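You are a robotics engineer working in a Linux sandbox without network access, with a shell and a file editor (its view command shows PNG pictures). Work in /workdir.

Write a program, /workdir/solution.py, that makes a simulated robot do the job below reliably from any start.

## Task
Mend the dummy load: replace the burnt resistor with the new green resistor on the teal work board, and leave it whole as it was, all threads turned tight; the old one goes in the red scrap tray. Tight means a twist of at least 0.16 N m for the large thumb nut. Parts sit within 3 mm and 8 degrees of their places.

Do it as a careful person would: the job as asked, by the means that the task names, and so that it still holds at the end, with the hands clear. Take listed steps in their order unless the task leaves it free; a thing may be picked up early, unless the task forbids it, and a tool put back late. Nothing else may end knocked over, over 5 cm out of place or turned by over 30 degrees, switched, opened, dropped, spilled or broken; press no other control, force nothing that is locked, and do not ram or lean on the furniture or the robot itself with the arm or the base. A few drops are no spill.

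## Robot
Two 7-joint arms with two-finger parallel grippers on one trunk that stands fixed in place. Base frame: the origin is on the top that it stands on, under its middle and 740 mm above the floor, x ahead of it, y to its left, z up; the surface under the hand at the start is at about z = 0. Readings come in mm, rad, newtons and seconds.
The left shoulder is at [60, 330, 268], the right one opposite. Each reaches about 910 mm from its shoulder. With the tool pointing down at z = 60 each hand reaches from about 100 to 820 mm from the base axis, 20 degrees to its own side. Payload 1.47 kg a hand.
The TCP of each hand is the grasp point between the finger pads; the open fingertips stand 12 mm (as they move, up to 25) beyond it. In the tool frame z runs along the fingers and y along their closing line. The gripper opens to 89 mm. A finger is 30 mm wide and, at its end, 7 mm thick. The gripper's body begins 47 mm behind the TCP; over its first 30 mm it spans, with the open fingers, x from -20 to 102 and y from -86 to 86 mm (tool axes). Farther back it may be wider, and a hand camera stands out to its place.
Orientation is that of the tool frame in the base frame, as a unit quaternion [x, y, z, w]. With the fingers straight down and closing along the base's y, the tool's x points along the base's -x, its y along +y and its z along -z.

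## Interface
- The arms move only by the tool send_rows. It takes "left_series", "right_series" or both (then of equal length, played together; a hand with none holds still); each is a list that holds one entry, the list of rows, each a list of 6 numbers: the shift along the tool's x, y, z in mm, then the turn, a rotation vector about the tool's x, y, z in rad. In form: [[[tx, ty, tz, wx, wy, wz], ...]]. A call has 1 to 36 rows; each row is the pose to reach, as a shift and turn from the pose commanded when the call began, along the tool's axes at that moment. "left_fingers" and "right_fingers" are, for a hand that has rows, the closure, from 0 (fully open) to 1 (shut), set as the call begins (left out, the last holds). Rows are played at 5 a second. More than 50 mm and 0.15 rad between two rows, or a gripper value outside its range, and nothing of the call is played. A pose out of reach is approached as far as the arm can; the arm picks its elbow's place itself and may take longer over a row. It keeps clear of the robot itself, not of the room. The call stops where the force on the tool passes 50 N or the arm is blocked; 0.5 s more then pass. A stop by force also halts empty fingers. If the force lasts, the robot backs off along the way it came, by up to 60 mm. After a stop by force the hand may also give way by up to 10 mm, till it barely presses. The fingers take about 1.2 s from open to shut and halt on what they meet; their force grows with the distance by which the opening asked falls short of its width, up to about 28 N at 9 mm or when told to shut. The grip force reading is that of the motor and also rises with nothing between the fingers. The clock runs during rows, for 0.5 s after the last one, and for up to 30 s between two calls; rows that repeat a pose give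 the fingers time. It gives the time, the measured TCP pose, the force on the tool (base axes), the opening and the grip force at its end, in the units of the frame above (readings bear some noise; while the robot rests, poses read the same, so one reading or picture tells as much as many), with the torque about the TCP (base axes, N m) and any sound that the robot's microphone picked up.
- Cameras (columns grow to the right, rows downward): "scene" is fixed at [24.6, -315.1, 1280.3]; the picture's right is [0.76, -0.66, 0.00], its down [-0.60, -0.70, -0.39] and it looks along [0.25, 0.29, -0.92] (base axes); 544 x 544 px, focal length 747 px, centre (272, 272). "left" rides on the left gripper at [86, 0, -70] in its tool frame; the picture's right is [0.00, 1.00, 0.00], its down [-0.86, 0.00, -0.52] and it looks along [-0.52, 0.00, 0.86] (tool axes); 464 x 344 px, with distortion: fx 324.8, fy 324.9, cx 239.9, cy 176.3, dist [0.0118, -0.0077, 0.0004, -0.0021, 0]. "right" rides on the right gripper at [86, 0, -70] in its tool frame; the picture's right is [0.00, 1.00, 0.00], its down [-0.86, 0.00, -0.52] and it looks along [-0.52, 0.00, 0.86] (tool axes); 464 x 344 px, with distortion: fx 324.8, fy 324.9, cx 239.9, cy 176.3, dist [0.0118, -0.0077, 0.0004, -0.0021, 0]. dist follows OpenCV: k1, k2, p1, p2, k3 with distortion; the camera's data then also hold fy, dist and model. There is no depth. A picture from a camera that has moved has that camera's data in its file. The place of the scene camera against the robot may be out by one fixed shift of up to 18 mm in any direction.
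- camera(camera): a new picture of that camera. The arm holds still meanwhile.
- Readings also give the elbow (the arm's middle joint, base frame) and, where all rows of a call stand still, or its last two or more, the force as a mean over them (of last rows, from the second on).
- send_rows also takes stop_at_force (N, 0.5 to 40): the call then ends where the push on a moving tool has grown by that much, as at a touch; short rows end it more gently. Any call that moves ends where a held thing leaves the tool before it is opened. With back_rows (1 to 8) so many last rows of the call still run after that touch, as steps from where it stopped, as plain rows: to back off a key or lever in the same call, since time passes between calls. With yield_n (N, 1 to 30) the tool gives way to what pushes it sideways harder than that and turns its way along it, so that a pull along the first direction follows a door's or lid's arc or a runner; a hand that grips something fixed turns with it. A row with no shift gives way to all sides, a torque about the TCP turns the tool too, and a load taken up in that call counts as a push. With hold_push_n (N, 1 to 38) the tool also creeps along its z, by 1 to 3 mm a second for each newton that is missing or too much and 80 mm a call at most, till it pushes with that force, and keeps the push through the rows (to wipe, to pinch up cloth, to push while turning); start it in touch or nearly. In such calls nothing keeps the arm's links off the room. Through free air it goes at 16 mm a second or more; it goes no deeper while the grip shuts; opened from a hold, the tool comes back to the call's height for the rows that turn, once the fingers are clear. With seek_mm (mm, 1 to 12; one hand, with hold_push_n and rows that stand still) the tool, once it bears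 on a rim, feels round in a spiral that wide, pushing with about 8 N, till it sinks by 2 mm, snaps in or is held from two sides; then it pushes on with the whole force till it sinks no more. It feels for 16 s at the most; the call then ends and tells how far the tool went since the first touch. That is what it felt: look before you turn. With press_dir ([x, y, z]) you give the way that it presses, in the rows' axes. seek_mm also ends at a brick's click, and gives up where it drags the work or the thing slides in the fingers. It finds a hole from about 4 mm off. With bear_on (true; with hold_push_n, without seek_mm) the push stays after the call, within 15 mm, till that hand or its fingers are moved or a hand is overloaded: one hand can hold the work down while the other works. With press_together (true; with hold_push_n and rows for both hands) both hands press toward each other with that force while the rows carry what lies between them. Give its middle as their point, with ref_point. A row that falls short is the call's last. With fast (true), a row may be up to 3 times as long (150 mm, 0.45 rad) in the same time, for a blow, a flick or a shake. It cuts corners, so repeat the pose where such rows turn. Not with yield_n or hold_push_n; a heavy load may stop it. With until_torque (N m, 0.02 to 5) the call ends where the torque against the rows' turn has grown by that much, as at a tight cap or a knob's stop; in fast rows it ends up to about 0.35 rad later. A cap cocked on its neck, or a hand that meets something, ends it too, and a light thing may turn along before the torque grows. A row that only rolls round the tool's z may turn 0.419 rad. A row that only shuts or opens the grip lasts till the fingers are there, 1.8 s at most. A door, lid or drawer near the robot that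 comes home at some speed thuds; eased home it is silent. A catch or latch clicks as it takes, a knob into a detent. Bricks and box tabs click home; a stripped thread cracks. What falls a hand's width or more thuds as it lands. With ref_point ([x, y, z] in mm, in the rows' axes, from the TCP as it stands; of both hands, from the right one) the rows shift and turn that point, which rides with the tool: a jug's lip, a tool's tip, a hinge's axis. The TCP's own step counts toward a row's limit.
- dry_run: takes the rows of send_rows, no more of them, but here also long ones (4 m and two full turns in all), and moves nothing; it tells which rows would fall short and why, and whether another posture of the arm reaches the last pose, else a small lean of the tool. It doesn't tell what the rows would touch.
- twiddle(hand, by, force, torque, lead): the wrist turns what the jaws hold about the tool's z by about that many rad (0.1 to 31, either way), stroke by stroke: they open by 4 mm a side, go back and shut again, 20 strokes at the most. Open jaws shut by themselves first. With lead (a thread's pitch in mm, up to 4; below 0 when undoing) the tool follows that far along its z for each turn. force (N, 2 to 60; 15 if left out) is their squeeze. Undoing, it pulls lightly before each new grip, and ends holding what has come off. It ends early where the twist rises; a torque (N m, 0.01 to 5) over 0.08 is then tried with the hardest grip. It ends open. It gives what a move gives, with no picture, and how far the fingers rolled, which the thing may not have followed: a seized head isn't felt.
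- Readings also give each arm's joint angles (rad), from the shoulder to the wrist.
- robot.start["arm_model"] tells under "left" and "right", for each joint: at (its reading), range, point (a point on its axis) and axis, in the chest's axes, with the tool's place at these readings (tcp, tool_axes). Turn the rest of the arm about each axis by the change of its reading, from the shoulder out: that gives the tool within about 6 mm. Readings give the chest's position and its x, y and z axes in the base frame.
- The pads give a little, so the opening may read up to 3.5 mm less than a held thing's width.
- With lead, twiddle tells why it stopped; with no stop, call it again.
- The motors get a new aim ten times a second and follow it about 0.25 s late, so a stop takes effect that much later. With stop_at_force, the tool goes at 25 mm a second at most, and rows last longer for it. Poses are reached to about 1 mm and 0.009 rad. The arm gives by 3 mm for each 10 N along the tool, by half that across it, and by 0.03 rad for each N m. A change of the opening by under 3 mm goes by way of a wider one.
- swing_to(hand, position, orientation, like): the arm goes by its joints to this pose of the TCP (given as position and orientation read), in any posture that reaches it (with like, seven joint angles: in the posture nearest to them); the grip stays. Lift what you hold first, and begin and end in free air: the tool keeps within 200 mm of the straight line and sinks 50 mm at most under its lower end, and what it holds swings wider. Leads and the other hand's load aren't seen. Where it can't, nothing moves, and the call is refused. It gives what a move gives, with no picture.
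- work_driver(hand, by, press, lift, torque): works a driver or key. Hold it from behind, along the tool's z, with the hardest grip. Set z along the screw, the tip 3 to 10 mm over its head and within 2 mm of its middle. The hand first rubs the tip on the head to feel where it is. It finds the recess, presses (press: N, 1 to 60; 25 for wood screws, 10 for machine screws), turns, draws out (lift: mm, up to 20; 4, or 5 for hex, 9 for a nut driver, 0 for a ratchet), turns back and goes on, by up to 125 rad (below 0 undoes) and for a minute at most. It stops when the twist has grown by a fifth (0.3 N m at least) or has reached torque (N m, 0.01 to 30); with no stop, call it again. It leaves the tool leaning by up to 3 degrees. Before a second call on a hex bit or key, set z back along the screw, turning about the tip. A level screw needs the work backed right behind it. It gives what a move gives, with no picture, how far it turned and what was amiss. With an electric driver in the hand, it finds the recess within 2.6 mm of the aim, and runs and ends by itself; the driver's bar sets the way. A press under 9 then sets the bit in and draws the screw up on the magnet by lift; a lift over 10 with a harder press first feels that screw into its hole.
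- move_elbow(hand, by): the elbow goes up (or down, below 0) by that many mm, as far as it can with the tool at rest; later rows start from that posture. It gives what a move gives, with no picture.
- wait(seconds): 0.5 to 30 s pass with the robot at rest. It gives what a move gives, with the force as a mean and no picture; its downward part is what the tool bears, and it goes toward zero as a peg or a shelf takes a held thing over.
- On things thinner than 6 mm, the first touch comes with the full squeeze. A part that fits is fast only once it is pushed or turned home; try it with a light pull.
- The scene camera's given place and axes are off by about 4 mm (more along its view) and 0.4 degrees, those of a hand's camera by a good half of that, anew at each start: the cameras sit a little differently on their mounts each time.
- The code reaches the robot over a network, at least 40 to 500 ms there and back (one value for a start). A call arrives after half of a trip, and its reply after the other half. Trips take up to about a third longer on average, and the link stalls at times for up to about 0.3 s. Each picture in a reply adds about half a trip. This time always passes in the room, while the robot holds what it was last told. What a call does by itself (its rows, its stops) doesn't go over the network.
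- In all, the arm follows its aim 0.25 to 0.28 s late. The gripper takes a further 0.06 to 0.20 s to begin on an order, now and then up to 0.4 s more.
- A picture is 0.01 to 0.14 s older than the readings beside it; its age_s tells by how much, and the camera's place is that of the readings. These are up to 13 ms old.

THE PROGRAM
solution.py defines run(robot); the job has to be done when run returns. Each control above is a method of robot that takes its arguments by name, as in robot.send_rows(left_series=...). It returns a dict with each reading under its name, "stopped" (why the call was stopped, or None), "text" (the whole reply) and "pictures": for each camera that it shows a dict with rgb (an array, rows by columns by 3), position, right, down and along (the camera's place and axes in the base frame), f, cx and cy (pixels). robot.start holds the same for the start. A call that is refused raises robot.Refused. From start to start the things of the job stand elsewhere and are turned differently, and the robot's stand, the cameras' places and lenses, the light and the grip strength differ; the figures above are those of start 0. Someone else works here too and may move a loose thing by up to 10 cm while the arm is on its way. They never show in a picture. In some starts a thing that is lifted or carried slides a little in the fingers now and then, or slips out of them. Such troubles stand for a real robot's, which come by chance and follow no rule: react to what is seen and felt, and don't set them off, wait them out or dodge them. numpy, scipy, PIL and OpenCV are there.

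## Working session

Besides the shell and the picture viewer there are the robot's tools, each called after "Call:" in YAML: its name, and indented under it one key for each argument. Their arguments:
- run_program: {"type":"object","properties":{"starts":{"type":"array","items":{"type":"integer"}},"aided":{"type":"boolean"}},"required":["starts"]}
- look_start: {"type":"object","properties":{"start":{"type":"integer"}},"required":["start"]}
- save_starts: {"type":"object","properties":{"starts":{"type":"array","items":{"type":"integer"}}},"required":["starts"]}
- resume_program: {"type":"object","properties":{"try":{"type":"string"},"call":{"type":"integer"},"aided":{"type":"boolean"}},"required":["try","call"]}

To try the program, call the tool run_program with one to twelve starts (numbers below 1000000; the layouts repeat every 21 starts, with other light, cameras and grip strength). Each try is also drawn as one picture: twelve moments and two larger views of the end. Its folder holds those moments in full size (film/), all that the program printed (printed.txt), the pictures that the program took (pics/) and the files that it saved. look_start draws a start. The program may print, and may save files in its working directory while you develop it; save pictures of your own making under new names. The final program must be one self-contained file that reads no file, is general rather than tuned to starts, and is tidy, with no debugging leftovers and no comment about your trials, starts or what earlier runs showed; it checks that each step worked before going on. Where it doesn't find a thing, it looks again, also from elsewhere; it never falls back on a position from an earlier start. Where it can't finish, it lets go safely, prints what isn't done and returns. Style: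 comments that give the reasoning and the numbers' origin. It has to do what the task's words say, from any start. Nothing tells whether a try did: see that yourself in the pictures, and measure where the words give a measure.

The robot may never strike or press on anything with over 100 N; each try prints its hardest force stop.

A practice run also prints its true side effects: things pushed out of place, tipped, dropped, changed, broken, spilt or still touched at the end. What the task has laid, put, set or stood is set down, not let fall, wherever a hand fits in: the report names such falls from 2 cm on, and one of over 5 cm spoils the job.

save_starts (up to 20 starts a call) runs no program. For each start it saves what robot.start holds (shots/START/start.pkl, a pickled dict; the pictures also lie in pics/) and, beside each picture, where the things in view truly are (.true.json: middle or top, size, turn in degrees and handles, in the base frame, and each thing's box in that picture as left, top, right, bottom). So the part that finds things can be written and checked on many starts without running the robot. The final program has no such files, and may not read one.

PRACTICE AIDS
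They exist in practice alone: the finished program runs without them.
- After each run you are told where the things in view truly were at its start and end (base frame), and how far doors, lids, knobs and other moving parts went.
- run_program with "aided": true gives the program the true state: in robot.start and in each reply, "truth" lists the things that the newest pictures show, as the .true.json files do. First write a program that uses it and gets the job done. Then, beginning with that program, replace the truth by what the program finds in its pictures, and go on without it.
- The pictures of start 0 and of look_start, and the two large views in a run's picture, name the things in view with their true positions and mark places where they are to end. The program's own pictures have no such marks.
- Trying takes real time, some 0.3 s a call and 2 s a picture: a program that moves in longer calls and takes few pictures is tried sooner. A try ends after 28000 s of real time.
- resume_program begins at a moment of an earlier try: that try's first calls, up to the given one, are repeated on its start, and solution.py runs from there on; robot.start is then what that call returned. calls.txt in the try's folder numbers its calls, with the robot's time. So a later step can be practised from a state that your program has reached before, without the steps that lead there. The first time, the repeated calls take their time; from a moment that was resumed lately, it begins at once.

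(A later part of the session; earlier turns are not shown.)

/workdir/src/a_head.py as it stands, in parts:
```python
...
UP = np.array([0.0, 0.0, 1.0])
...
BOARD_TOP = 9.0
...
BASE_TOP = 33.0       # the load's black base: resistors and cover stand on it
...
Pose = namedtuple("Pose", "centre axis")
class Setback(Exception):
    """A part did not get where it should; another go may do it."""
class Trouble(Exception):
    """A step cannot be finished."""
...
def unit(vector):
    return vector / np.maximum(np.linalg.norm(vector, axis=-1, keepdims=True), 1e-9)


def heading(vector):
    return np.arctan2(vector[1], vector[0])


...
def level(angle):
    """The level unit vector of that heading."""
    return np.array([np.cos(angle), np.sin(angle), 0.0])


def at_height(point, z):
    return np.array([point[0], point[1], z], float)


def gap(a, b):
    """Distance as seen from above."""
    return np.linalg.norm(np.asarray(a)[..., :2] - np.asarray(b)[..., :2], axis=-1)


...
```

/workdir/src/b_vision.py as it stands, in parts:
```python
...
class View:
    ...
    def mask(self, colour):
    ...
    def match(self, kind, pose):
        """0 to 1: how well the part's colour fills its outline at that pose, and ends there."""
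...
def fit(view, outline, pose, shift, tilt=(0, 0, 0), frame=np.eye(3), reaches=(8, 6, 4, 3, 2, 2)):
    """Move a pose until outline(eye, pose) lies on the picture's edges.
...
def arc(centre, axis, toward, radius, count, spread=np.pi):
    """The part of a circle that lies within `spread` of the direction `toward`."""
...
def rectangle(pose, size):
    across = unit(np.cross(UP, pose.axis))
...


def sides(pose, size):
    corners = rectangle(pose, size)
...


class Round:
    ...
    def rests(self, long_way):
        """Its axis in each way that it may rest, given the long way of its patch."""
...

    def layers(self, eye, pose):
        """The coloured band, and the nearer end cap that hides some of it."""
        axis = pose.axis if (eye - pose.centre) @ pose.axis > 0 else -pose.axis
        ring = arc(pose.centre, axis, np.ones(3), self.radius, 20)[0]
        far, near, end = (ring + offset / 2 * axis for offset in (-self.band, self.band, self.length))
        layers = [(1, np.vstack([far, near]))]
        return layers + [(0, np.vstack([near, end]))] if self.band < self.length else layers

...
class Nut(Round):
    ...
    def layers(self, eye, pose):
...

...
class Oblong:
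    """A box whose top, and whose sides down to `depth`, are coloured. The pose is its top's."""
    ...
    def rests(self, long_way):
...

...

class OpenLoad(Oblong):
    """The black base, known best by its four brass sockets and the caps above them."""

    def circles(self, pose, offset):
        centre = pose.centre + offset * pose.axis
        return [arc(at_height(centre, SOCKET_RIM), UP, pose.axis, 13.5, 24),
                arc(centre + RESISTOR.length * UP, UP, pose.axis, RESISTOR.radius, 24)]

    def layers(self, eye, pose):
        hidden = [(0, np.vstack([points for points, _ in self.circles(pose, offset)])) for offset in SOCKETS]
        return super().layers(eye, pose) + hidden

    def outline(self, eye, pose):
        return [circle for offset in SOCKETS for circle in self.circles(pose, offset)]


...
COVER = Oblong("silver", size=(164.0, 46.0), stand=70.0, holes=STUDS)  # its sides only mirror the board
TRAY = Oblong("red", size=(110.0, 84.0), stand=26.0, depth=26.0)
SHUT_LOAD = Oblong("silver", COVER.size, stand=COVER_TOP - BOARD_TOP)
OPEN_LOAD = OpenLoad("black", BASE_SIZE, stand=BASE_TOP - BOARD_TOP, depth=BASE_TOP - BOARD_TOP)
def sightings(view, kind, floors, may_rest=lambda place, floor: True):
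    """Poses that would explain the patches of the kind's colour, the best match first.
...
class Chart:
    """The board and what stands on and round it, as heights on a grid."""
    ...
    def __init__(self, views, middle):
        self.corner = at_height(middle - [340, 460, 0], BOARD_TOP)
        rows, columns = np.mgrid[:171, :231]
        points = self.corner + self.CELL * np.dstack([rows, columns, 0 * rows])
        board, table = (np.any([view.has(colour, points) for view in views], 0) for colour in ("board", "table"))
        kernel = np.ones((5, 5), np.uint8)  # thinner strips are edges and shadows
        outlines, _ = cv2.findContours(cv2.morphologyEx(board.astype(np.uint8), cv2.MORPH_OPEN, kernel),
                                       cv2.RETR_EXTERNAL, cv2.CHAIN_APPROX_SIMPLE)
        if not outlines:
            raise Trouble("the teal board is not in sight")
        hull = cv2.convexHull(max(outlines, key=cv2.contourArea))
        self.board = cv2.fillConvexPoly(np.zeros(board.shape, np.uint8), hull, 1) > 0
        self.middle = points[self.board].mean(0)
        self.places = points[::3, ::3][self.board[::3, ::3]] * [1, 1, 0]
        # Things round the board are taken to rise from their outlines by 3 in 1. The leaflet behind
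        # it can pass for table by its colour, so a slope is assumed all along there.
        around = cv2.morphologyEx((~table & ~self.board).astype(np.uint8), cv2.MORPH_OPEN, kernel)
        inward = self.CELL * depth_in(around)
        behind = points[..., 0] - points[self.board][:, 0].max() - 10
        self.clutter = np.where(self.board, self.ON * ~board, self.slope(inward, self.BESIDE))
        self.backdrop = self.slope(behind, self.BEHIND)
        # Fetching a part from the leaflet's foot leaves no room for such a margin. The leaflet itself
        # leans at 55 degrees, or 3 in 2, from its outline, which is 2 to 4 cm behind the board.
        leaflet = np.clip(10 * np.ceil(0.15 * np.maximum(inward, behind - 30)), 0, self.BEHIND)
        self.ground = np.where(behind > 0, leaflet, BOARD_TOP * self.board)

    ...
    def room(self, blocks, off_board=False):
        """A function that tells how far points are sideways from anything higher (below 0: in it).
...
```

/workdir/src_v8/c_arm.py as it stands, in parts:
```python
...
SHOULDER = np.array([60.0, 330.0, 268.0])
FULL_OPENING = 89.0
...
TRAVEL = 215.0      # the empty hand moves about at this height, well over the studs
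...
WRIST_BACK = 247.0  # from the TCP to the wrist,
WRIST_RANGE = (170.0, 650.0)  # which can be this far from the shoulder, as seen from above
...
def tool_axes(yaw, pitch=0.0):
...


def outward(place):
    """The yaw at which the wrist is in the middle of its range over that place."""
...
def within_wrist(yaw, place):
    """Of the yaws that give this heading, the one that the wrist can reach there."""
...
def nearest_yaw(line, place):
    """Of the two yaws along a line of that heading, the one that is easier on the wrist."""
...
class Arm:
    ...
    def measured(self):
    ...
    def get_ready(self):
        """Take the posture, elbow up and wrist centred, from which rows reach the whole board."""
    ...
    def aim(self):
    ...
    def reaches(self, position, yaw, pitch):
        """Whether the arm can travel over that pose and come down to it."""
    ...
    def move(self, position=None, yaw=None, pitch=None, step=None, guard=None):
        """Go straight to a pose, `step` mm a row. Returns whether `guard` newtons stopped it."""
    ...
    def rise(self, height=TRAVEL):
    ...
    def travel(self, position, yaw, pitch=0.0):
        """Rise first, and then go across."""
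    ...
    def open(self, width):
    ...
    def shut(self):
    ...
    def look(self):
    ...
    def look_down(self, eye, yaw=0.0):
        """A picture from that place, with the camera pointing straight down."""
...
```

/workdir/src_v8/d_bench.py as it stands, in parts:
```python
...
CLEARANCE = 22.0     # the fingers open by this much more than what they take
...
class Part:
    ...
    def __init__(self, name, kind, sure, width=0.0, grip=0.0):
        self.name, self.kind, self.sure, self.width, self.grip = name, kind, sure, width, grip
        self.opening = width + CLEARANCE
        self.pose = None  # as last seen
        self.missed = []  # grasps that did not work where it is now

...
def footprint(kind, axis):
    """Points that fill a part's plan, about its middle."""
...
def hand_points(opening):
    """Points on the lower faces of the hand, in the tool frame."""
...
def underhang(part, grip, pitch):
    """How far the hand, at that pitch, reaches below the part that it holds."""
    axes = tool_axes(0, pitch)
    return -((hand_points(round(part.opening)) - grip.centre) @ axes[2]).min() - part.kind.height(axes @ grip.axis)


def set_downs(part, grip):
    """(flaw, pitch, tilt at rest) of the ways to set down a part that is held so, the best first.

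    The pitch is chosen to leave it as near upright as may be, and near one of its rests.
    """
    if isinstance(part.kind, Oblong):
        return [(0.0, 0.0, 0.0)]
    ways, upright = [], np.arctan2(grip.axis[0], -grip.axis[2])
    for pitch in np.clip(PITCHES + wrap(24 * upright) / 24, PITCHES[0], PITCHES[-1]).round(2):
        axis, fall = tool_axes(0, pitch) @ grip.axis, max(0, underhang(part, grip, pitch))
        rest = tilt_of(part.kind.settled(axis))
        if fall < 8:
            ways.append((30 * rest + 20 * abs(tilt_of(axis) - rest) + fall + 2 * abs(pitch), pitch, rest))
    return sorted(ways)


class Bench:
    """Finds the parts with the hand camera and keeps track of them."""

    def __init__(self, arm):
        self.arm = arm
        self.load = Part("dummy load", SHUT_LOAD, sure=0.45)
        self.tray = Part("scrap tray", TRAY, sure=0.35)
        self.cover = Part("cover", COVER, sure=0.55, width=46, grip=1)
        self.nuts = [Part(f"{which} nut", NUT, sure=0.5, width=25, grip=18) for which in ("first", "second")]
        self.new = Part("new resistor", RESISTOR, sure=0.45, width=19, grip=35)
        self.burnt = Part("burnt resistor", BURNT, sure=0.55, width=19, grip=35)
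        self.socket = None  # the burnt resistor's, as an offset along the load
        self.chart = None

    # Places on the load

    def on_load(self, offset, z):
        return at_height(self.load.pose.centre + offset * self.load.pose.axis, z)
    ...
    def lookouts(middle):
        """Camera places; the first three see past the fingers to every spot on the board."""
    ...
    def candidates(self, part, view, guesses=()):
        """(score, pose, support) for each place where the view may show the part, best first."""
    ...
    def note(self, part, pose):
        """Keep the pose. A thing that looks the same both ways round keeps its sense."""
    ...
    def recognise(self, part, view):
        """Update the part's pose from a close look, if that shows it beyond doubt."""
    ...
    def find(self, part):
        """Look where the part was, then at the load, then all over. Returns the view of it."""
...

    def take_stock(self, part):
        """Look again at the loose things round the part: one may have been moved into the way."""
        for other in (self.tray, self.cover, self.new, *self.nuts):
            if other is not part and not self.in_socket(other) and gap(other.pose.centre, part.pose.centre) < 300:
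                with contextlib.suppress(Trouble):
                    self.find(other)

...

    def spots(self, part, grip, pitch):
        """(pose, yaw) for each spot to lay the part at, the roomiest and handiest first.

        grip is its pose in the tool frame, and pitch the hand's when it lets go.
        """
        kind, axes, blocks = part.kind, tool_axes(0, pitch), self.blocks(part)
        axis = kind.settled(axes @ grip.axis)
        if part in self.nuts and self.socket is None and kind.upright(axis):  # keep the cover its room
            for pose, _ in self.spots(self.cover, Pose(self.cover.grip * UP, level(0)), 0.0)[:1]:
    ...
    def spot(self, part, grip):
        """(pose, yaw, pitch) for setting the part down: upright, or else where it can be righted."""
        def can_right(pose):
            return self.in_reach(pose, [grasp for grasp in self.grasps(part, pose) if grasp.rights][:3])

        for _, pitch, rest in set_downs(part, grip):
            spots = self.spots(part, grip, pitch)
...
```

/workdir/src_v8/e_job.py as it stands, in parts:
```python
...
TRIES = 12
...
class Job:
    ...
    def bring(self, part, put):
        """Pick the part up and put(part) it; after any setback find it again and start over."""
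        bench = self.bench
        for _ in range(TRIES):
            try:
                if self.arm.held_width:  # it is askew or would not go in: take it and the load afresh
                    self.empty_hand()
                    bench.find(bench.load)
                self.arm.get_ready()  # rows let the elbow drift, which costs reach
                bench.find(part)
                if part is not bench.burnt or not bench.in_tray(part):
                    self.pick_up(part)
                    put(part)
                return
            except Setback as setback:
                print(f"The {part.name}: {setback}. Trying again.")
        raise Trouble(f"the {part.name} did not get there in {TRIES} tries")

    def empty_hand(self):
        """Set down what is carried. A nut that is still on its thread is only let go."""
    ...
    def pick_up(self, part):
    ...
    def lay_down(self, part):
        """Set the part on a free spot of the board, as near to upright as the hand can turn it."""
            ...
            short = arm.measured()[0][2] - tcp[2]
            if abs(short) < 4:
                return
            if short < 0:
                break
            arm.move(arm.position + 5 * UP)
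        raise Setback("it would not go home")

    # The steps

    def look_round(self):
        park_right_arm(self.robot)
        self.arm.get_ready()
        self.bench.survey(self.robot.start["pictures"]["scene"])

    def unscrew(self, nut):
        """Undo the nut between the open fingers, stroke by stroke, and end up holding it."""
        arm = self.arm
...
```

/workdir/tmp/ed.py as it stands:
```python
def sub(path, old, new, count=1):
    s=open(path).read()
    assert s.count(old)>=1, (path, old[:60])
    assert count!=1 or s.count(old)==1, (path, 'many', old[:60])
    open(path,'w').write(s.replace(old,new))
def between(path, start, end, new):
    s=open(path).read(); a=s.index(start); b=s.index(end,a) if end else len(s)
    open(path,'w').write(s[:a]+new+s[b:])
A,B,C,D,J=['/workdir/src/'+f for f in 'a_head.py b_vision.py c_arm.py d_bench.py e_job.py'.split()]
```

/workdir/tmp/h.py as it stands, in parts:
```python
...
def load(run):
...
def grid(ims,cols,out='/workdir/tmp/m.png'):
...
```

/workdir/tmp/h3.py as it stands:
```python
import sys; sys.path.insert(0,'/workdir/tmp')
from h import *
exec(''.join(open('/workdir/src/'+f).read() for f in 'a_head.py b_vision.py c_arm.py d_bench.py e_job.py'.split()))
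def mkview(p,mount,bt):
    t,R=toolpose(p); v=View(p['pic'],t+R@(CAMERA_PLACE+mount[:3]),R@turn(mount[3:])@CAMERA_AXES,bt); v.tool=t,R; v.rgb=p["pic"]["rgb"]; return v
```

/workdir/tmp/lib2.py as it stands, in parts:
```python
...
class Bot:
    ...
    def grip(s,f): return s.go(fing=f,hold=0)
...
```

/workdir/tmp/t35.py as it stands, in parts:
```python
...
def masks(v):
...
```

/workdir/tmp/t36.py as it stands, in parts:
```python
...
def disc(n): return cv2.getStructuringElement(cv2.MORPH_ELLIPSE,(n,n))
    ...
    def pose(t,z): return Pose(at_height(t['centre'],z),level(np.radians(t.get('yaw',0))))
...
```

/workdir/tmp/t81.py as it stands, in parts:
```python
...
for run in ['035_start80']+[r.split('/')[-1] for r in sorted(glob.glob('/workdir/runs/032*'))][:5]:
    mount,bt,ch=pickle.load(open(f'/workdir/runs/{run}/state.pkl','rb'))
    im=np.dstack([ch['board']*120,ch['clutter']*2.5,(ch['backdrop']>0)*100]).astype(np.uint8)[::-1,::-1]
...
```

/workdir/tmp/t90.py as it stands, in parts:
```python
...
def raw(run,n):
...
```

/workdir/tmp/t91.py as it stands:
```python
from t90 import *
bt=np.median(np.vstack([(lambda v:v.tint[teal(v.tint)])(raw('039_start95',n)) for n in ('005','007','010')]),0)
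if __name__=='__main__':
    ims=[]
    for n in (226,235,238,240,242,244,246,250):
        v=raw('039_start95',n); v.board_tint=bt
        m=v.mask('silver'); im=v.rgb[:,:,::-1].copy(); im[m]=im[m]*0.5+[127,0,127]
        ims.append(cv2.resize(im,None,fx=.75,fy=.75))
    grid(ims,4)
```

View /workdir/tmp/m.png

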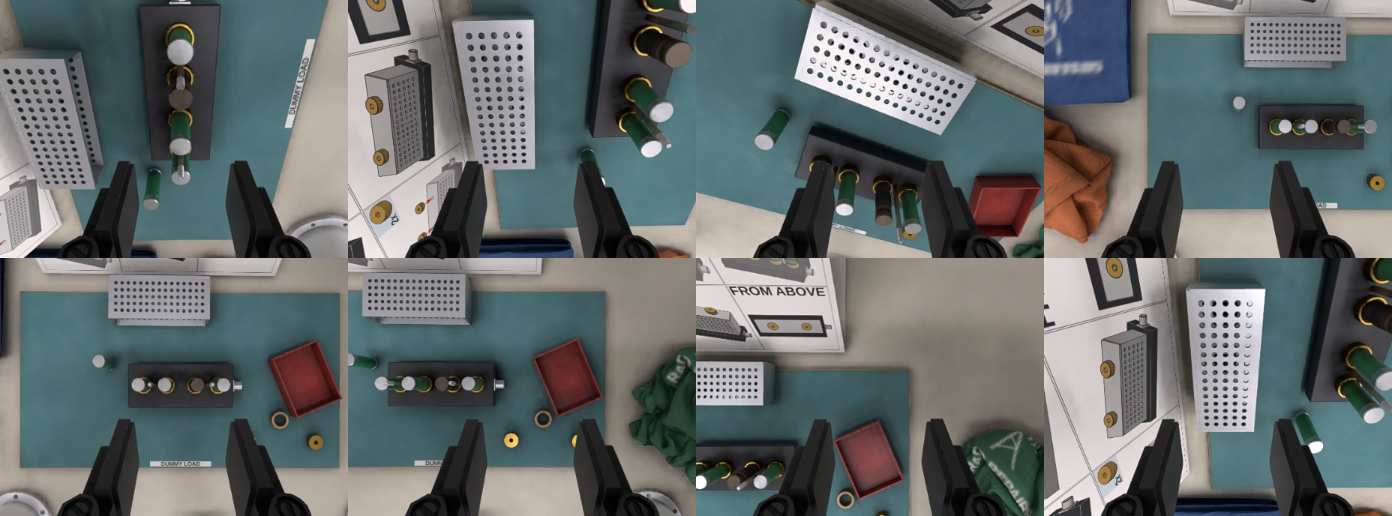

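```bash
cd /workdir/tmp; cat > p9.py <<'E'
import shutil,glob
for f in glob.glob('/workdir/src_v8/[a-e]_*.py'): shutil.copy(f,'/workdir/src/')
from ed import *
sub(B,'''class OpenLoad(Oblong):''','''class Wall(Oblong):
    """The cover on its side, known by its 15 by 5 vents, which are 10 and 11 mm apart."""

    thinnest = 3

    @staticmethod
    def vents(pose, rows):
        across = unit(np.cross(UP, pose.axis))
        points, tangents = arc(pose.centre, np.cross(pose.axis, across), pose.axis, 3.0, 8)
        return [(points + 10 * column * pose.axis + 11 * row * across, tangents)
                for column in range(-7, 8) for row in rows]

    def outline(self, eye, pose):
        return sides(pose, self.size) + self.vents(pose, range(-2, 3))


class OpenLoad(Oblong):''')
sub(B,'''TRAY = Oblong(''','''COVER_ON_SIDE = Wall("silver", size=(164.0, 70.0), stand=46.0)
COVER_ON_END = Oblong("silver", size=(70.0, 46.0), stand=164.0)
TRAY = Oblong(''')

sub(D,'''        self.opening = width + CLEARANCE
''','')
sub(D,'hand_points(round(part.opening))','hand_points(round(part.width + CLEARANCE))',2)
sub(D,'''        return [(0.0, 0.0, 0.0)]
''','''        return [(0.0, 0.0, np.pi / 2 * (part.kind is COVER_ON_SIDE))]
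''')
sub(D,'''class Bench:
''','''def quarter_turn(place, yaw, thickness):
    """Aims that turn the cover, 10 mm over the board, from flat along that yaw onto its forward end.

    Flat, it is `thickness` mm high. It is held half way along, the TCP 10 mm in from its upper face.
    """
    aims = []
    for angle in np.linspace(0, np.pi / 2, 4):
        face = np.cos(angle) * UP + np.sin(angle) * level(yaw)
        middle = BOARD_TOP + 10 + (COVER_ON_END.stand * np.sin(angle) + thickness * np.cos(angle)) / 2
        aims.append(np.r_[at_height(place, middle) + (thickness / 2 - 10) * face, yaw, np.pi / 4 - angle])
    return np.array(aims)


class Bench:
''')
sub(D,'''        self.chart = None

''','''        self.chart = None
        self.rests = {}     # after a fall: the cover's likely pose, for each way that it may rest
        self.crown = 1      # on its side: whether its closed top is to the left (1) or right (-1)

''')
sub(D,'''    def take_stock(self, part):''','''    def find_dropped_cover(self):
        """Tell in which of its likely ways the cover rests; its kind and pose follow from that."""
        cover = self.cover

        def shows_it(eye):
            view = self.arm.look_down(eye)
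            for cover.kind, cover.pose in self.rests.items():  # upright comes last: that fits part of a wall
                cover.width = cover.kind.size[1]
                if self.recognise(cover, view):
                    return 140 < gap(cover.pose.centre, SHOULDER) < 720
            return False

        for eye in [at_height(cover.pose.centre, 330), *self.lookouts(self.chart.middle)]:
            if shows_it(eye) and shows_it(at_height(cover.pose.centre, 330)):
                return
        cover.kind, cover.pose, cover.width = COVER, self.rests[COVER], COVER.size[1]

    def find_crown(self):
        """Look at the cover on its side from 145 mm aside: an open side shows the lower wall's vents."""
        centre, axis = self.cover.pose
        left = unit(np.cross(UP, axis))
        side = np.copysign(1, left @ (self.chart.middle - centre))  # there is no leaflet on that side
        place = at_height(centre + 145 * side * left, TRAVEL)
        self.arm.travel(place, nearest_yaw(heading(axis), place))
        _, support = fit(self.arm.look(), lambda eye, pose: Wall.vents(pose, [2 * side]),
                         Pose(centre - (COVER_ON_SIDE.stand - 2) * UP, axis), (2, 2, 0), reaches=(4, 3, 2, 2))
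        self.crown = -side if support > 0.4 else side

    def take_stock(self, part):''')
sub(D,'''    def spots(self, part, grip, pitch):''','''    def cover_turns(self, pose):
        """The aims of both turns that stand the cover up from its side, if they can be made there."""
        centre, axis = pose
        yaws = nearest_yaw(heading(axis), centre), within_wrist(heading(axis) + self.crown * np.pi / 2, centre)
        if max(abs(yaw - outward(centre)) for yaw in yaws) > 1.3:  # further round, a flat hand sinks the forearm
            return None
        turns = quarter_turn(centre, yaws[0], COVER_ON_SIDE.stand), quarter_turn(centre, yaws[1], COVER.stand)[::-1]
        aims = np.vstack(turns) - np.r_[10 * UP, 0, 0]
        hand = np.vstack([aim[:3] + hand_points(FULL_OPENING) @ tool_axes(*aim[3:]).T for aim in aims])
        feet = at_height(centre, BOARD_TOP + 0.5) + np.vstack([footprint(COVER_ON_SIDE, axis),
                                                               footprint(COVER, level(yaws[1]))])
        blocks = self.blocks(self.cover)
        fits = self.chart.room(blocks)(feet) > 0 and self.chart.room(blocks, off_board=True)(hand) > 4
        return turns if fits and all(self.arm.reaches(aim[:3], *aim[3:]) for aim in aims[[0, 3, 4, 7]]) else None

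    def spots(self, part, grip, pitch):''')
sub(D,'''        def can_right(pose):
''','''        def can_right(pose):
            if part is self.cover:
                return self.cover_turns(pose)
''')

sub(J,'''                if self.arm.held_width:  # it is askew or would not go in: take it and the load afresh
                    self.empty_hand()
                    bench.find(bench.load)
                self.arm.get_ready()  # rows let the elbow drift, which costs reach
                bench.find(part)
''','''                if self.arm.held_width:  # it is askew or would not go in: take it and the load afresh
                    self.empty_hand()
                    bench.find(bench.load)
                elif self.grip and self.held is bench.cover:
                    self.note_fall(bench.cover)
                self.arm.get_ready()  # rows let the elbow drift, which costs reach
                if bench.rests:
                    self.right_cover(bench.cover)
                bench.find(part)
''')
sub(J,'''    # The steps
''','''    # A cover that has slipped out

    def note_fall(self, cover):
        """Its ends look alike, so keep which way it was pointing when it left the fingers."""
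        position, axes = self.arm.measured()
        cover.pose, self.grip = Pose(position, level(heading(axes @ self.grip.axis))), None
        self.bench.rests = {kind: Pose(at_height(position, BOARD_TOP + kind.stand), cover.pose.axis)
                            for kind in (COVER_ON_SIDE, COVER)}

    def right_cover(self, cover):
        """If it is on its side, turn it onto an end, and from there onto its open side.

        One turn about its length would leave a finger under it, and it is too long to be held by its ends.
        """
        bench = self.bench
        for _ in range(TRIES):
            bench.find_dropped_cover()
            centre, axis = cover.pose
            if cover.kind is COVER:
                bench.rests = {}
                return
            if cover.kind is COVER_ON_END:  # here its axis is toward its closed top
                self.tumble(quarter_turn(centre, within_wrist(heading(axis), centre), COVER.stand)[::-1])
                continue
            bench.find_crown()
            if turns := bench.cover_turns(cover.pose):
                ahead, crown = (level(aims[0, 3]) for aims in turns)
                axes = {COVER_ON_SIDE: axis, COVER_ON_END: crown, COVER: np.sign(axis @ ahead) * crown}
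                bench.rests = {kind: Pose(at_height(centre, BOARD_TOP + kind.stand), axes[kind]) for kind in axes}
                self.tumble(turns[0])
            else:
                bench.find(cover)
                self.pick_up(cover)
                self.lay_down(cover)
                bench.rests[COVER_ON_SIDE] = cover.pose
            self.arm.get_ready()
        raise Trouble("the cover has fallen over and cannot be stood up")

    def tumble(self, aims):
        """Take the cover 10 mm below the first aim, turn it through the others, and set it down."""
        arm, clear = self.arm, BOARD_TOP + COVER_ON_END.stand + 90  # a flat hand hangs 45 mm below its TCP
        back = -30 * tool_axes(*aims[0, 3:])[:, 2]
        self.held, self.grip = self.bench.cover, None
        arm.open(FULL_OPENING)
        arm.rise(clear)
        arm.travel(at_height(aims[0, :3] + back, clear), *aims[0, 3:])
        try:
            if arm.move(aims[0, :3] - 10 * UP + back, guard=6) or arm.move(aims[0, :3] - 10 * UP, guard=6):
                raise Setback("the fingers could not get round it")
            arm.shut()
            if any(arm.move(aim[:3], *aim[3:], guard=10) for aim in aims):
                raise Setback("it is caught on something")
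            arm.move(arm.position - 20 * UP, step=3, guard=3)
        finally:
            arm.open(FULL_OPENING)
            arm.move(arm.position - 30 * tool_axes(arm.yaw, arm.pitch)[:, 2])
            arm.rise(clear)

    # The steps
''')
E
python3 p9.py; cat > t92.py <<'E'
from t91 import *
import time
for n in (226,235,238,240,242,244,246,250):
    v=raw('039_start95',n); v.board_tint=bt
    for name,kind in (('side',COVER_ON_SIDE),('end',COVER_ON_END),('up',COVER)):
        t=time.time(); G=sightings(v,kind,{0.,9.,13.,33.})[:8]
        r=[fit(v,kind.outline,g,(4,4,0),(0,0,3)) for g in G]
        r=sorted([(round(v.match(kind,p),2),round(s,2),p.centre.round(1).tolist(),round(np.degrees(heading(p.axis)),1)) for p,s in r],key=lambda e:-e[0]*e[1])
        print(n,name,len(G),r[:3],'%.1fs'%(time.time()-t))
    p=Pose(np.array([457,71,55.]),level(np.pi/2)); p,s=fit(v,COVER_ON_SIDE.outline,p,(4,4,0),(0,0,3))
    print('   crown',p.centre.round(1),round(s,2),[round(fit(v,lambda e,q:Wall.vents(q,[2*side]),Pose(p.centre-44*UP,p.axis),(2,2,0),reaches=(4,3,2,2))[1],2) for side in (1,-1)])
E
python3 t92.py; ls -d ../runs/*/state.pkl | sed 's/.*runs.//;s/.state.pkl//' | tr '\n' ' '
```

```text
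226 side 5 [(np.float64(0.6), np.float64(0.22), [456.6, 86.4, 79.0], np.float64(68.4)), (np.float64(0.65), np.float64(0.15), [80.9, 265.8, 55.0], np.float64(135.4)), (np.float64(0.64), np.float64(0.15), [84.8, 261.3, 59.0], np.float64(134.7))] 0.2s
226 end 5 [(np.float64(0.73), np.float64(0.47), [187.8, 103.5, 164.0], np.float64(132.4)), (np.float64(0.72), np.float64(0.38), [196.8, 85.6, 177.0], np.float64(133.1)), (np.float64(0.72), np.float64(0.31), [194.1, 91.1, 173.0], np.float64(132.9))] 0.1s
226 up 4 [(np.float64(0.62), np.float64(0.28), [119.9, 210.5, 103.0], np.float64(134.4)), (np.float64(0.58), np.float64(0.21), [106.9, 236.4, 83.0], np.float64(134.3)), (np.float64(0.52), np.float64(0.2), [111.5, 234.7, 79.0], np.float64(133.2))] 0.1s
   crown [455.1  72.4  55. ] 0.99 [np.float64(0.97), np.float64(0.2)]
235 side 4 [(np.float64(0.89), np.float64(0.99), [455.2, 72.3, 55.0], np.float64(89.7)), (np.float64(0.86), np.float64(0.67), [454.7, 70.7, 59.0], np.float64(89.6)), (np.float64(0.86), np.float64(0.38), [456.4, 76.4, 46.0], np.float64(89.8))] 0.1s
235 end 8 [(np.float64(0.58), np.float64(0.57), [437.9, 11.7, 177.0], np.float64(89.6)), (np.float64(0.59), np.float64(0.5), [439.8, 18.3, 164.0], np.float64(89.6)), (np.float64(0.51), np.float64(0.46), [505.9, 9.3, 173.0], np.float64(68.2))] 0.1s
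235 up 8 [(np.float64(0.67), np.float64(0.42), [444.1, 57.6, 103.0], np.float64(89.6)), (np.float64(0.65), np.float64(0.42), [453.3, 70.5, 70.0], np.float64(89.7)), (np.float64(0.66), np.float64(0.3), [452.1, 66.1, 79.0], np.float64(88.4))] 0.1s
   crown [455.2  72.3  55. ] 0.99 [np.float64(0.43), np.float64(0.44)]
238 side 7 [(np.float64(0.96), np.float64(0.97), [456.0, 72.5, 55.0], np.float64(89.8)), (np.float64(0.93), np.float64(0.61), [457.2, 73.0, 59.0], np.float64(89.7)), (np.float64(0.89), np.float64(0.38), [453.1, 70.9, 46.0], np.float64(90.2))] 0.2s
238 end 4 [(np.float64(0.66), np.float64(0.4), [489.7, 97.2, 177.0], np.float64(89.8)), (np.float64(0.67), np.float64(0.39), [486.3, 94.2, 164.0], np.float64(89.7)), (np.float64(0.67), np.float64(0.39), [487.3, 93.1, 173.0], np.float64(89.7))] 0.1s
238 up 4 [(np.float64(0.67), np.float64(0.5), [474.6, 80.6, 103.0], np.float64(89.7)), (np.float64(0.65), np.float64(0.39), [460.6, 69.9, 70.0], np.float64(89.7)), (np.float64(0.67), np.float64(0.32), [468.1, 73.8, 83.0], np.float64(89.6))] 0.1s
   crown [456.   72.5  55. ] 0.97 [np.float64(0.28), np.float64(0.25)]
240 side 1 [(np.float64(0.68), np.float64(0.32), [462.9, 85.4, 79.0], np.float64(89.8))] 0.0s
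240 end 0 [] 0.0s
240 up 0 [] 0.0s
   crown [456.2  73.6  55. ] 1.0 [np.float64(0.5), np.float64(0.37)]
242 side 3 [(np.float64(0.67), np.float64(0.34), [462.6, 66.7, 79.0], np.float64(89.6)), (np.float64(0.68), np.float64(0.24), [101.6, 335.9, 46.0], np.float64(89.8)), (np.float64(0.67), np.float64(0.23), [105.4, 329.6, 55.0], np.float64(89.8))] 0.1s
242 end 4 [(np.float64(0.71), np.float64(0.67), [161.9, 229.5, 164.0], np.float64(90.3)), (np.float64(0.71), np.float64(0.6), [167.4, 222.1, 177.0], np.float64(90.2)), (np.float64(0.71), np.float64(0.6), [165.7, 224.5, 173.0], np.float64(90.3))] 0.1s
242 up 4 [(np.float64(0.71), np.float64(0.33), [122.4, 325.0, 70.0], np.float64(90.1)), (np.float64(0.7), np.float64(0.31), [136.1, 306.7, 103.0], np.float64(90.2)), (np.float64(0.71), np.float64(0.26), [126.5, 321.5, 79.0], np.float64(89.8))] 0.1s
   crown [456.1  73.4  55. ] 1.0 [np.float64(0.46), np.float64(0.45)]
244 side 3 [(np.float64(0.57), np.float64(0.74), [466.3, 53.5, 55.0], np.float64(89.7)), (np.float64(0.57), np.float64(0.72), [464.8, 51.7, 59.0], np.float64(89.6)), (np.float64(0.6), np.float64(0.42), [457.1, 44.5, 79.0], np.float64(89.3))] 0.1s
244 end 0 [] 0.0s
244 up 0 [] 0.0s
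   crown [455.5  73.5  55. ] 0.99 [np.float64(0.51), np.float64(0.4)]
246 side 4 [(np.float64(0.98), np.float64(0.93), [455.0, 73.6, 55.0], np.float64(89.9)), (np.float64(0.97), np.float64(0.93), [455.0, 71.4, 59.0], np.float64(89.9)), (np.float64(0.95), np.float64(0.78), [455.4, 78.9, 46.0], np.float64(89.8))] 0.1s
246 end 4 [(np.float64(0.96), np.float64(0.86), [450.9, -39.4, 197.0], np.float64(90.4)), (np.float64(0.89), np.float64(0.61), [452.7, -30.3, 177.0], np.float64(89.8)), (np.float64(0.86), np.float64(0.61), [453.2, -28.2, 173.0], np.float64(89.8))] 0.0s
246 up 4 [(np.float64(0.69), np.float64(0.68), [454.5, 62.0, 79.0], np.float64(89.8)), (np.float64(0.66), np.float64(0.68), [454.9, 66.3, 70.0], np.float64(89.9)), (np.float64(0.7), np.float64(0.63), [454.3, 60.2, 83.0], np.float64(89.8))] 0.1s
   crown [455.   73.6  55. ] 0.93 [np.float64(0.52), np.float64(0.38)]
250 side 7 [(np.float64(0.94), np.float64(0.97), [455.1, 71.9, 55.0], np.float64(89.7)), (np.float64(0.89), np.float64(0.63), [455.2, 70.0, 59.0], np.float64(89.6)), (np.float64(0.9), np.float64(0.45), [455.1, 77.1, 46.0], np.float64(89.5))] 0.2s
250 end 8 [(np.float64(0.58), np.float64(0.57), [455.4, 6.4, 177.0], np.float64(89.6)), (np.float64(0.64), np.float64(0.45), [525.5, 51.4, 197.0], np.float64(65.3)), (np.float64(0.58), np.float64(0.41), [456.2, 9.6, 173.0], np.float64(89.7))] 0.1s
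250 up 8 [(np.float64(0.68), np.float64(0.54), [450.8, 55.2, 103.0], np.float64(89.7)), (np.float64(0.66), np.float64(0.41), [455.0, 69.7, 70.0], np.float64(89.7)), (np.float64(0.67), np.float64(0.32), [453.9, 63.9, 79.0], np.float64(89.7))] 0.1s
   crown [455.1  71.9  55. ] 0.97 [np.float64(0.24), np.float64(0.19)]
010_start0 010_start10 010_start8 011_start10 011_start22 011_start23 011_start24 011_start25 011_start26 011_start27 011_start28 011_start30 011_start32 011_start33 011_start37 013_start10 013_start22 013_start24 013_start27 013_start32 013_start37 014_start32 015_start10 015_start23 015_start24 015_start25 015_start28 015_start30 016_start10 016_start23 016_start24 016_start25 016_start28 016_start30 017_start10 017_start23 017_start24 017_start25 017_start28 017_start30 018_start1 018_start23 018_start25 018_start28 018_start3 018_start30 018_start5 018_start7 019_start12 019_start14 019_start23 019_start25 019_start28 019_start30 019_start7 019_start9 020_start42 020_start43 020_start44 020_start45 020_start46 020_start47 020_start48 020_start49 020_start50 020_start51 020_start52 020_start53 021_start49 022_start49 023_start49 024_start49 025_start49 026_start54 026_start55 026_start56 026_start57 026_start58 026_start59 026_start60 026_start61 026_start64 026_start66 026_start69 026_start74 027_start100 027_start121 027_start142 027_start58 027_start63 027_start65 027_start67 027_start68 027_start70 027_start79 028_start121 028_start44 028_start46 028_start48 028_start51 028_start53 028_start55 028_start57 028_start59 028_start63 028_start70 028_start79 029_start63 030_start63 031_start63 032_start44 032_start48 032_start51 032_start53 032_start54 032_start55 032_start59 032_start63 032_start66 032_start70 032_start74 032_start79 033_start1 033_start3 033_start6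 035_start80 036_start80 037_start1 037_start3 037_start5 037_start80 038_start80 
```

```bash
cd /workdir/tmp; python3 - <<'E'
s=open('p9.py').read()
s=s.replace('''    thinnest = 3

    @staticmethod''','''    thinnest = 15

    @staticmethod''')
s=s.replace('''    def outline(self, eye, pose):
        return sides(pose, self.size) + self.vents''','''    def layers(self, eye, pose):
        return [(1, rectangle(pose, (146, 50)))]

    def outline(self, eye, pose):
        return sides(pose, self.size) + self.vents''')
s=s.replace('Wall("silver"','Wall("vents"')
s+='''
sub(B,"""def opened(mask, thinnest):
    \\"\\"\\"The mask without strands under that many pixels.\\"\\"\\"
    kernel = cv2.getStructuringElement(cv2.MORPH_ELLIPSE, (thinnest, thinnest))
    return cv2.morphologyEx(mask.astype(np.uint8), cv2.MORPH_OPEN, kernel)
""","""def disc(width):
    return cv2.getStructuringElement(cv2.MORPH_ELLIPSE, (width, width))


def opened(mask, thinnest):
    \\"\\"\\"The mask without strands under that many pixels.\\"\\"\\"
    return cv2.morphologyEx(mask.astype(np.uint8), cv2.MORPH_OPEN, disc(thinnest))
""")
sub(B,"""        if colour not in self.masks:
""","""        if colour == "vents" and colour not in self.masks:  # a field of dark dots, 8 to 14 pixels apart
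            dots = cv2.morphologyEx(self.lab[..., 0], cv2.MORPH_BLACKHAT, disc(11)) > 10
            _, labels, boxes, _ = cv2.connectedComponentsWithStats(dots.astype(np.uint8))
            dots &= (boxes[:, 2:4].max(1) < 14)[labels]
            self.masks[colour] = cv2.morphologyEx(dots.astype(np.uint8), cv2.MORPH_CLOSE, disc(17)) > 0
        if colour not in self.masks:
""")
'''
open('p9.py','w').write(s)
E
python3 p9.py; cat > t92.py <<'E'
from t91 import *
import time
ims=[]
for n in (226,235,238,240,242,244,246,250):
    v=raw('039_start95',n); v.board_tint=bt
    m=v.mask('vents'); im=v.rgb[:,:,::-1].copy(); im[m]=im[m]*0.5+[127,0,127]
    ims.append(cv2.resize(im,None,fx=.75,fy=.75))
    for name,kind in (('side',COVER_ON_SIDE),):
        t=time.time(); G=sightings(v,kind,{0.,9.,13.,33.})[:8]
        r=[fit(v,kind.outline,g,(4,4,0),(0,0,3)) for g in G]
        r=sorted([(round(float(v.match(kind,p)),2),round(float(s),2),p.centre.round(1).tolist(),round(float(np.degrees(heading(p.axis))),1)) for p,s in r],key=lambda e:-e[0]*e[1])
        print(n,name,len(G),r[:3],'%.1fs'%(time.time()-t))
grid(ims,4)
E
python3 t92.py
```

```text
226 side 4 [(0.83, 0.45, [460.0, 79.9, 46.0], 88.9), (0.77, 0.45, [452.5, 77.5, 55.0], 89.8), (0.76, 0.31, [449.5, 75.4, 59.0], 89.7)] 0.2s
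235 side 4 [(0.93, 0.99, [455.2, 72.3, 55.0], 89.7), (0.91, 0.67, [454.7, 70.7, 59.0], 89.6), (0.95, 0.38, [456.4, 76.6, 46.0], 89.9)] 0.2s
238 side 4 [(0.92, 0.97, [456.0, 72.5, 55.0], 89.8), (0.9, 0.61, [457.2, 73.0, 59.0], 89.7), (0.91, 0.38, [453.3, 71.3, 46.0], 90.0)] 0.2s
240 side 4 [(0.79, 0.44, [450.8, 73.6, 55.0], 89.7), (0.79, 0.44, [449.3, 74.6, 59.0], 89.7), (0.77, 0.37, [456.5, 75.7, 46.0], 90.2)] 0.2s
242 side 4 [(0.8, 0.43, [449.0, 73.2, 59.0], 89.7), (0.8, 0.43, [450.5, 73.5, 55.0], 89.7), (0.78, 0.44, [454.0, 73.1, 46.0], 89.8)] 0.2s
244 side 4 [(0.79, 0.43, [448.5, 71.8, 59.0], 89.7), (0.79, 0.43, [450.0, 73.6, 55.0], 89.7), (0.77, 0.4, [453.5, 76.5, 46.0], 89.8)] 0.2s
246 side 4 [(0.92, 0.93, [455.0, 73.6, 55.0], 89.9), (0.91, 0.93, [455.0, 71.4, 59.0], 89.9), (0.94, 0.79, [455.4, 78.9, 46.0], 89.8)] 0.2s
250 side 4 [(0.92, 0.97, [455.1, 72.0, 55.0], 89.7), (0.89, 0.63, [455.2, 70.0, 59.0], 89.6), (0.93, 0.45, [455.1, 77.1, 46.0], 89.5)] 0.2s
```

View /workdir/tmp/m.png

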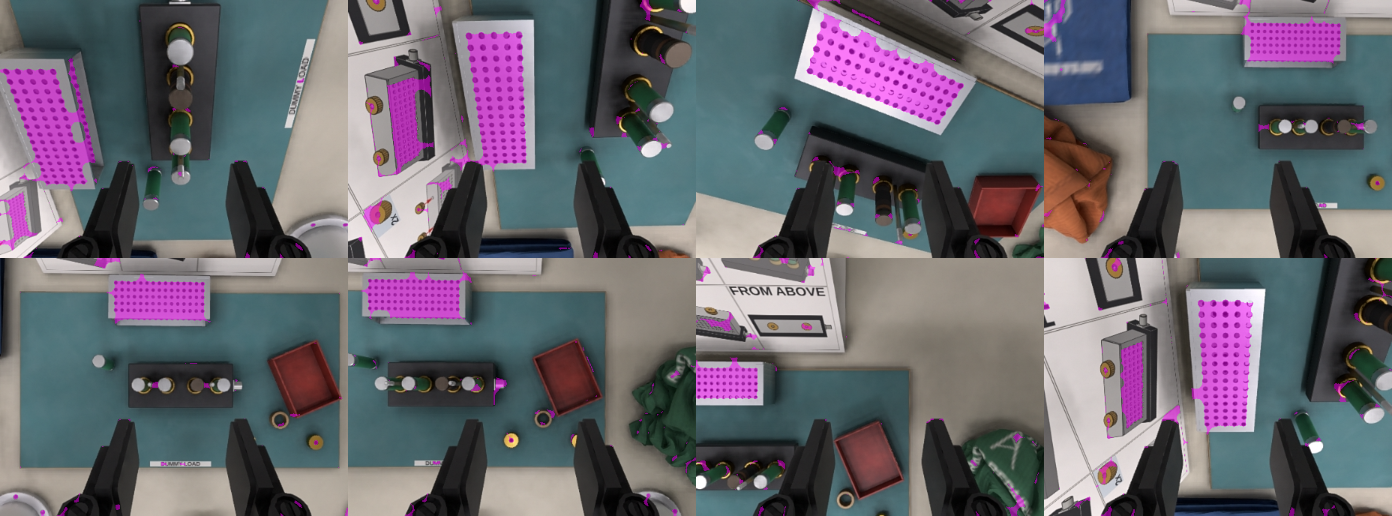

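```bash
cd /workdir/tmp; python3 - <<'E'
s=open('p9.py').read()
a=s.index('        """Tell in which of its likely ways'); b=s.index('    def find_crown')
s=s[:a]+'''        """Tell in which of its likely ways the cover rests; the last, upright, is left if none is plain."""
        cover = self.cover

        def shows_it(eye, least):
            view = self.arm.look_down(eye)
            for cover.kind, cover.pose in self.rests.items():
                found = self.candidates(cover, view, [cover.pose])
                if found and found[0][2] > least and in_range(found[0][1].centre):
                    self.note(cover, found[0][1])
                    return True
            return False

        # From right above, the true shape has over 0.9 of its outline confirmed, a wrong one under 0.7.
        for eye in [at_height(cover.pose.centre, 330), *self.lookouts(self.chart.middle)]:
            if shows_it(eye, 0.3) and shows_it(at_height(cover.pose.centre, 330), 0.8):
                break
        cover.width = cover.kind.size[1]

'''+s[b:]
s=s.replace('support > 0.4 else side','support > 0.7 else side  # chance alone confirms up to 0.5')
s+='''
sub(D,"""                in_range = 140 < gap(pose.centre, SHOULDER) < 720
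                if in_range and len""","""                if in_range(pose.centre) and len""")
sub(D,"""def swing_limit(pitch):""","""def in_range(place):
    return 140 < gap(place, SHOULDER) < 720


def swing_limit(pitch):""")
'''
open('p9.py','w').write(s)
E
python3 p9.py; grep -m12 -E "spot|grasp|mount" ../runs/020_start42/log.txt; cat h.py | head -30; python3 - <<'E'
import pickle
P=pickle.load(open('/workdir/runs/020_start42/pics.pkl','rb'))
print(P[1]['truth'])
E
```

```text
  mount [-2.6  2.2 -1.8] [-0.2 -0.5 -2.2] ['err [-0.2  0.4  0. ] tilt 0', 'err [-0.2  0.1  0. ] tilt 0']
  grasp first nut [363.8 129.3 112.6] [0.0, 0.0, 1.0] off [ 0.  0. 18.] yaw -33 pitch 0 w 25 False err [-0.2  0.3  0.2] tilt 0
  spot first nut [ 354.7 -151.9   18.4] [0.0, 0.0, 1.0] yaw -0 pitch -0
  grasp second nut [363.8  43.3 112.7] [0.0, 0.0, 1.0] off [ 0.  0. 18.] yaw -43 pitch 0 w 25 False err [-0.2  0.3  0.3] tilt 0
  spot second nut [ 270.7 -139.9   18.4] [0.0, 0.0, 1.0] yaw 45 pitch -0
  grasp cover [363.6  86.4 103. ] [0.0, -1.0, 0.0] off [0. 0. 1.] yaw -90 pitch 0 w 46 False err [-0.4  0.4  0. ] tilt 0
  spot cover [366.7 280.1  79. ] [1.0, -0.0, 0.0] yaw -0 pitch 0
  grasp burnt resistor [364.  62.  65.] [0.0, 0.0, 1.0] off [ 0.  0. 35.] yaw -90 pitch 0 w 19 False err [0. 0. 0.] tilt 0
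  grasp new resistor [232.6 -30.4  41. ] [0.0, 0.0, 1.0] off [ 0.  0. 35.] yaw -60 pitch 0 w 19 False err [-0.4  0.6  0. ] tilt 0
  grasp cover [366.7 278.8  79. ] [1.0, -0.0, 0.0] off [0. 0. 1.] yaw -0 pitch 0 w 46 False err [-0.3 -0.2  0. ] tilt 0
  grasp first nut [ 355.1 -152.2   18.4] [0.0, 0.0, 1.0] off [ 0.  0. 18.] yaw -15 pitch 0 w 25 False err [-0.9 -0.2  0. ] tilt 0
#333 t581.0 send_rows {'until_torque': 0.1} p [364.1 129.3 130.8] yaw 75 q3 0.5 q7 1.8 F [-0.5  1.1  1.3] Tz -0.12 w 24.1 ['stopped in row 3 (left hand): the torque grew by the amount asked; the commanded pose is now the measured one']
import pickle,cv2,numpy as np,glob
np.set_printoptions(precision=2,suppress=True,linewidth=220)
def load(run):
    P=pickle.load(open(f'/workdir/runs/{run}/pics.pkl','rb'))
    for p in P: p['pic']['rgb']=cv2.imdecode(p['pic']['rgb'],1)
    return P
def things(p,name): return [t for t in (p['truth'] or []) if t['name']==name and 'centre' in t]
def draw(view,shapes,z=4,pad=20,box=None):
    im=cv2.resize(view.rgb[:,:,::-1],None,fx=z,fy=z,interpolation=cv2.INTER_CUBIC); U=[]
    for P,T in shapes:
        uv=(view.project(P)+.5)*z-.5; U.append(uv)
        for u in uv: cv2.circle(im,(int(round(u[0])),int(round(u[1]))),1,(255,0,255),-1)
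    if box:
        c=np.vstack(U); c=(c.min(0)+c.max(0))/2; return cv2.getRectSubPix(im,box,(float(c[0]),float(c[1])))
    return im
def grid(ims,cols,out='/workdir/tmp/m.png'):
    ims=list(ims)
    while len(ims)%cols: ims.append(ims[0]*0)
    cv2.imwrite(out,np.vstack([np.hstack(ims[i:i+cols]) for i in range(0,len(ims),cols)]))
from scipy.spatial.transform import Rotation as _R
def toolpose(p): return np.array(p['read']['left_position']),_R.from_quat(p['read']['left_orientation']).as_matrix()
[{'name': 'green resistor', 'centre': [233.0, -31.0, 41.0], 'size': [19.0, 19.0, 64.0], 'yaw': -142.0, 'tilt': 0, 'foot_top_z': [9.0, 73.0]}, {'name': 'vented cover', 'centre': [364.0, 86.0, 68.0], 'size': [164.0, 46.0, 70.0], 'yaw': -90.0, 'tilt': 0, 'foot_top_z': [33.0, 103.0]}, {'name': 'large thumb nut', 'centre': [364.0, 129.0, 110.0], 'size': [26.0, 26.0, 14.0], 'yaw': -90.0, 'tilt': 0, 'foot_top_z': [103.0, 117.0]}, {'name': 'large thumb nut', 'centre': [364.0, 43.0, 110.0], 'size': [26.0, 26.0, 14.0], 'yaw': -90.0, 'tilt': 0, 'foot_top_z': [103.0, 117.0]}, {'name': 'red scrap tray', 'top': [439.0, -119.0, 13.0], 'size': [102.0, 76.0], 'yaw': 90.0}, {'name': 'dummy load base', 'centre': [364.0, 78.0, 64.0], 'size': [196.0, 76.0, 110.0], 'yaw': -90.0, 'tilt': 0, 'foot_top_z': [9.0, 119.0]}, {'name': 'teal work board', 'centre': [374.0, 86.0, 12.0], 'size': [580.0, 320.0, 23.0], 'yaw': -90.0, 'tilt': 0, 'foot_top_z': [0.0, 23.0]}, {'name': 'red scrap tray', 'centre': [439.0, -119.0, 22.0], 'size': [110.0, 84.0, 26.0], 'yaw': -90.0, 'tilt': 0, 'foot_top_z': [9.0, 35.0]}, {'name': 'dummy load leaflet', 'centre': [661.0, 75.0, 133.0], 'size': [420.0, 193.0, 265.0], 'yaw': -87.0, 'tilt': 0, 'foot_top_z': [0.0, 265.0]}]
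```

```bash
cd /workdir/tmp; cat > t93.py <<'E'
from h3 import *
import re,time,sys
class FakeArm:
    def reaches(s,p,yaw,pitch):
        w=gap(p-WRIST_BACK*np.sin(pitch)*level(yaw),SHOULDER); return WRIST_RANGE[0]<w<WRIST_RANGE[1]
def bench_of(run):
    b=Bench(FakeArm()); st=pickle.load(open(f'/workdir/runs/{run}/state.pkl','rb'))[2]
    c=Chart.__new__(Chart); vars(c).update(st); b.chart=c
    if not hasattr(c,'backdrop'): return None
    if not hasattr(c,'ground'):
        x=c.corner[0]+4*np.mgrid[:171,:231][0]; behind=x-x[c.board].max()-10
        c.ground=np.where(behind>0,np.clip(10*np.ceil(0.15*(behind-10)),0,270),BOARD_TOP*c.board)
    P=pickle.load(open(f'/workdir/runs/{run}/pics.pkl','rb')); T={}
    for p in P[:3]:
        for t in p['truth'] or []:
            if 'centre' in t: T.setdefault(t['name'],t)
    if not T: return None
    po=lambda n,z:Pose(at_height(T[n]['centre'],z),level(np.radians(T[n]['yaw'])))
    b.load.pose=po('vented cover',BASE_TOP); b.load.kind=OPEN_LOAD; b.cover.pose=po('vented cover',103); b.tray.pose=po('red scrap tray',35); b.new.pose=Pose(at_height(T['green resistor']['centre'],41),UP)
    L=open(f'/workdir/runs/{run}/log.txt').read()
    for nut in b.nuts:
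        m=re.search(r'spot %s \[([^\]]*)\]'%nut.name,L); nut.pose=Pose(np.array(m.group(1).split(),float),UP)
    return b
if __name__=='__main__':
  for d in sorted(glob.glob('/workdir/runs/02[067]_*')):
    run=d.split('/')[-1]
    try: b=bench_of(run)
    except Exception as e: print(run,repr(e)); continue
    if b is None: continue
    b.cover.kind,b.cover.width=COVER_ON_SIDE,70; out=[]
    for b.crown in (1,-1):
        t=time.time(); S=b.spots(b.cover,Pose(np.array([0,0,1.]),np.array([1.,0,0])),0.0)
        ok=[(i,p.centre[:2].round().tolist(),round(np.degrees(y))) for i,(p,y) in enumerate(S) if b.cover_turns(p)]
        out.append('%d/%d %s %.1fs'%(len(ok),len(S),ok[:1],time.time()-t))
    print(run,int(run.split('start')[1])%21,out,flush=True)
E
timeout 500 python3 t93.py
```

```text
020_start42 0 ['0/49 [] 1.7s', '0/49 [] 1.6s']
020_start43 1 ['0/40 [] 1.8s', '0/40 [] 2.0s']
020_start44 2 ['0/51 [] 1.5s', '0/51 [] 1.6s']
020_start45 3 ['0/25 [] 1.3s', '0/25 [] 1.3s']
020_start46 4 ['0/49 [] 1.7s', '0/49 [] 1.8s']
020_start47 5 ['0/44 [] 1.7s', '0/44 [] 1.9s']
020_start48 6 ['0/48 [] 1.7s', '0/48 [] 1.9s']
020_start49 7 ['0/46 [] 1.7s', '0/46 [] 1.8s']
020_start50 8 ['0/44 [] 1.7s', '0/44 [] 1.9s']
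020_start51 9 ['0/40 [] 1.8s', '0/40 [] 1.9s']
020_start52 10 ['0/40 [] 1.4s', '0/40 [] 1.3s']
020_start53 11 ['0/33 [] 1.3s', '0/33 [] 1.3s']
026_start54 12 ['0/31 [] 1.2s', '0/31 [] 1.2s']
026_start55 13 ['0/32 [] 1.2s', '0/32 [] 1.2s']
026_start56 14 ['0/27 [] 1.1s', '0/27 [] 1.2s']
026_start57 15 ['0/18 [] 1.3s', '0/18 [] 1.1s']
026_start58 16 ['0/40 [] 1.2s', '0/40 [] 1.2s']
026_start59 17 ['0/42 [] 1.3s', '0/42 [] 1.4s']
026_start60 18 ['0/35 [] 1.2s', '0/35 [] 1.1s']
026_start61 19 ['0/58 [] 1.3s', '0/58 [] 1.4s']
026_start64 1 ['0/48 [] 1.2s', '0/48 [] 1.4s']
026_start66 3 ['0/31 [] 1.0s', '0/31 [] 1.1s']
026_start69 6 ['0/38 [] 1.3s', '0/38 [] 1.3s']
026_start74 11 ['0/23 [] 0.9s', '0/23 [] 1.0s']
027_start100 16 ['0/44 [] 1.1s', '0/44 [] 1.1s']
027_start121 16 ['0/32 [] 1.0s', '0/32 [] 1.0s']
027_start142 16 ['0/39 [] 1.1s', '0/39 [] 1.0s']
027_start58 16 ['0/40 [] 1.1s', '0/40 [] 1.1s']
027_start63 0 ['0/38 [] 1.1s', '0/38 [] 1.0s']
027_start65 2 ['0/52 [] 1.2s', '0/52 [] 1.6s']
027_start67 4 ['0/42 [] 1.4s', '0/42 [] 1.5s']
027_start68 5 ['0/72 [] 1.3s', '0/72 [] 1.4s']
027_start70 7 ['0/40 [] 1.2s', '0/40 [] 1.3s']
027_start79 16 ['0/40 [] 1.4s', '0/40 [] 1.2s']
```

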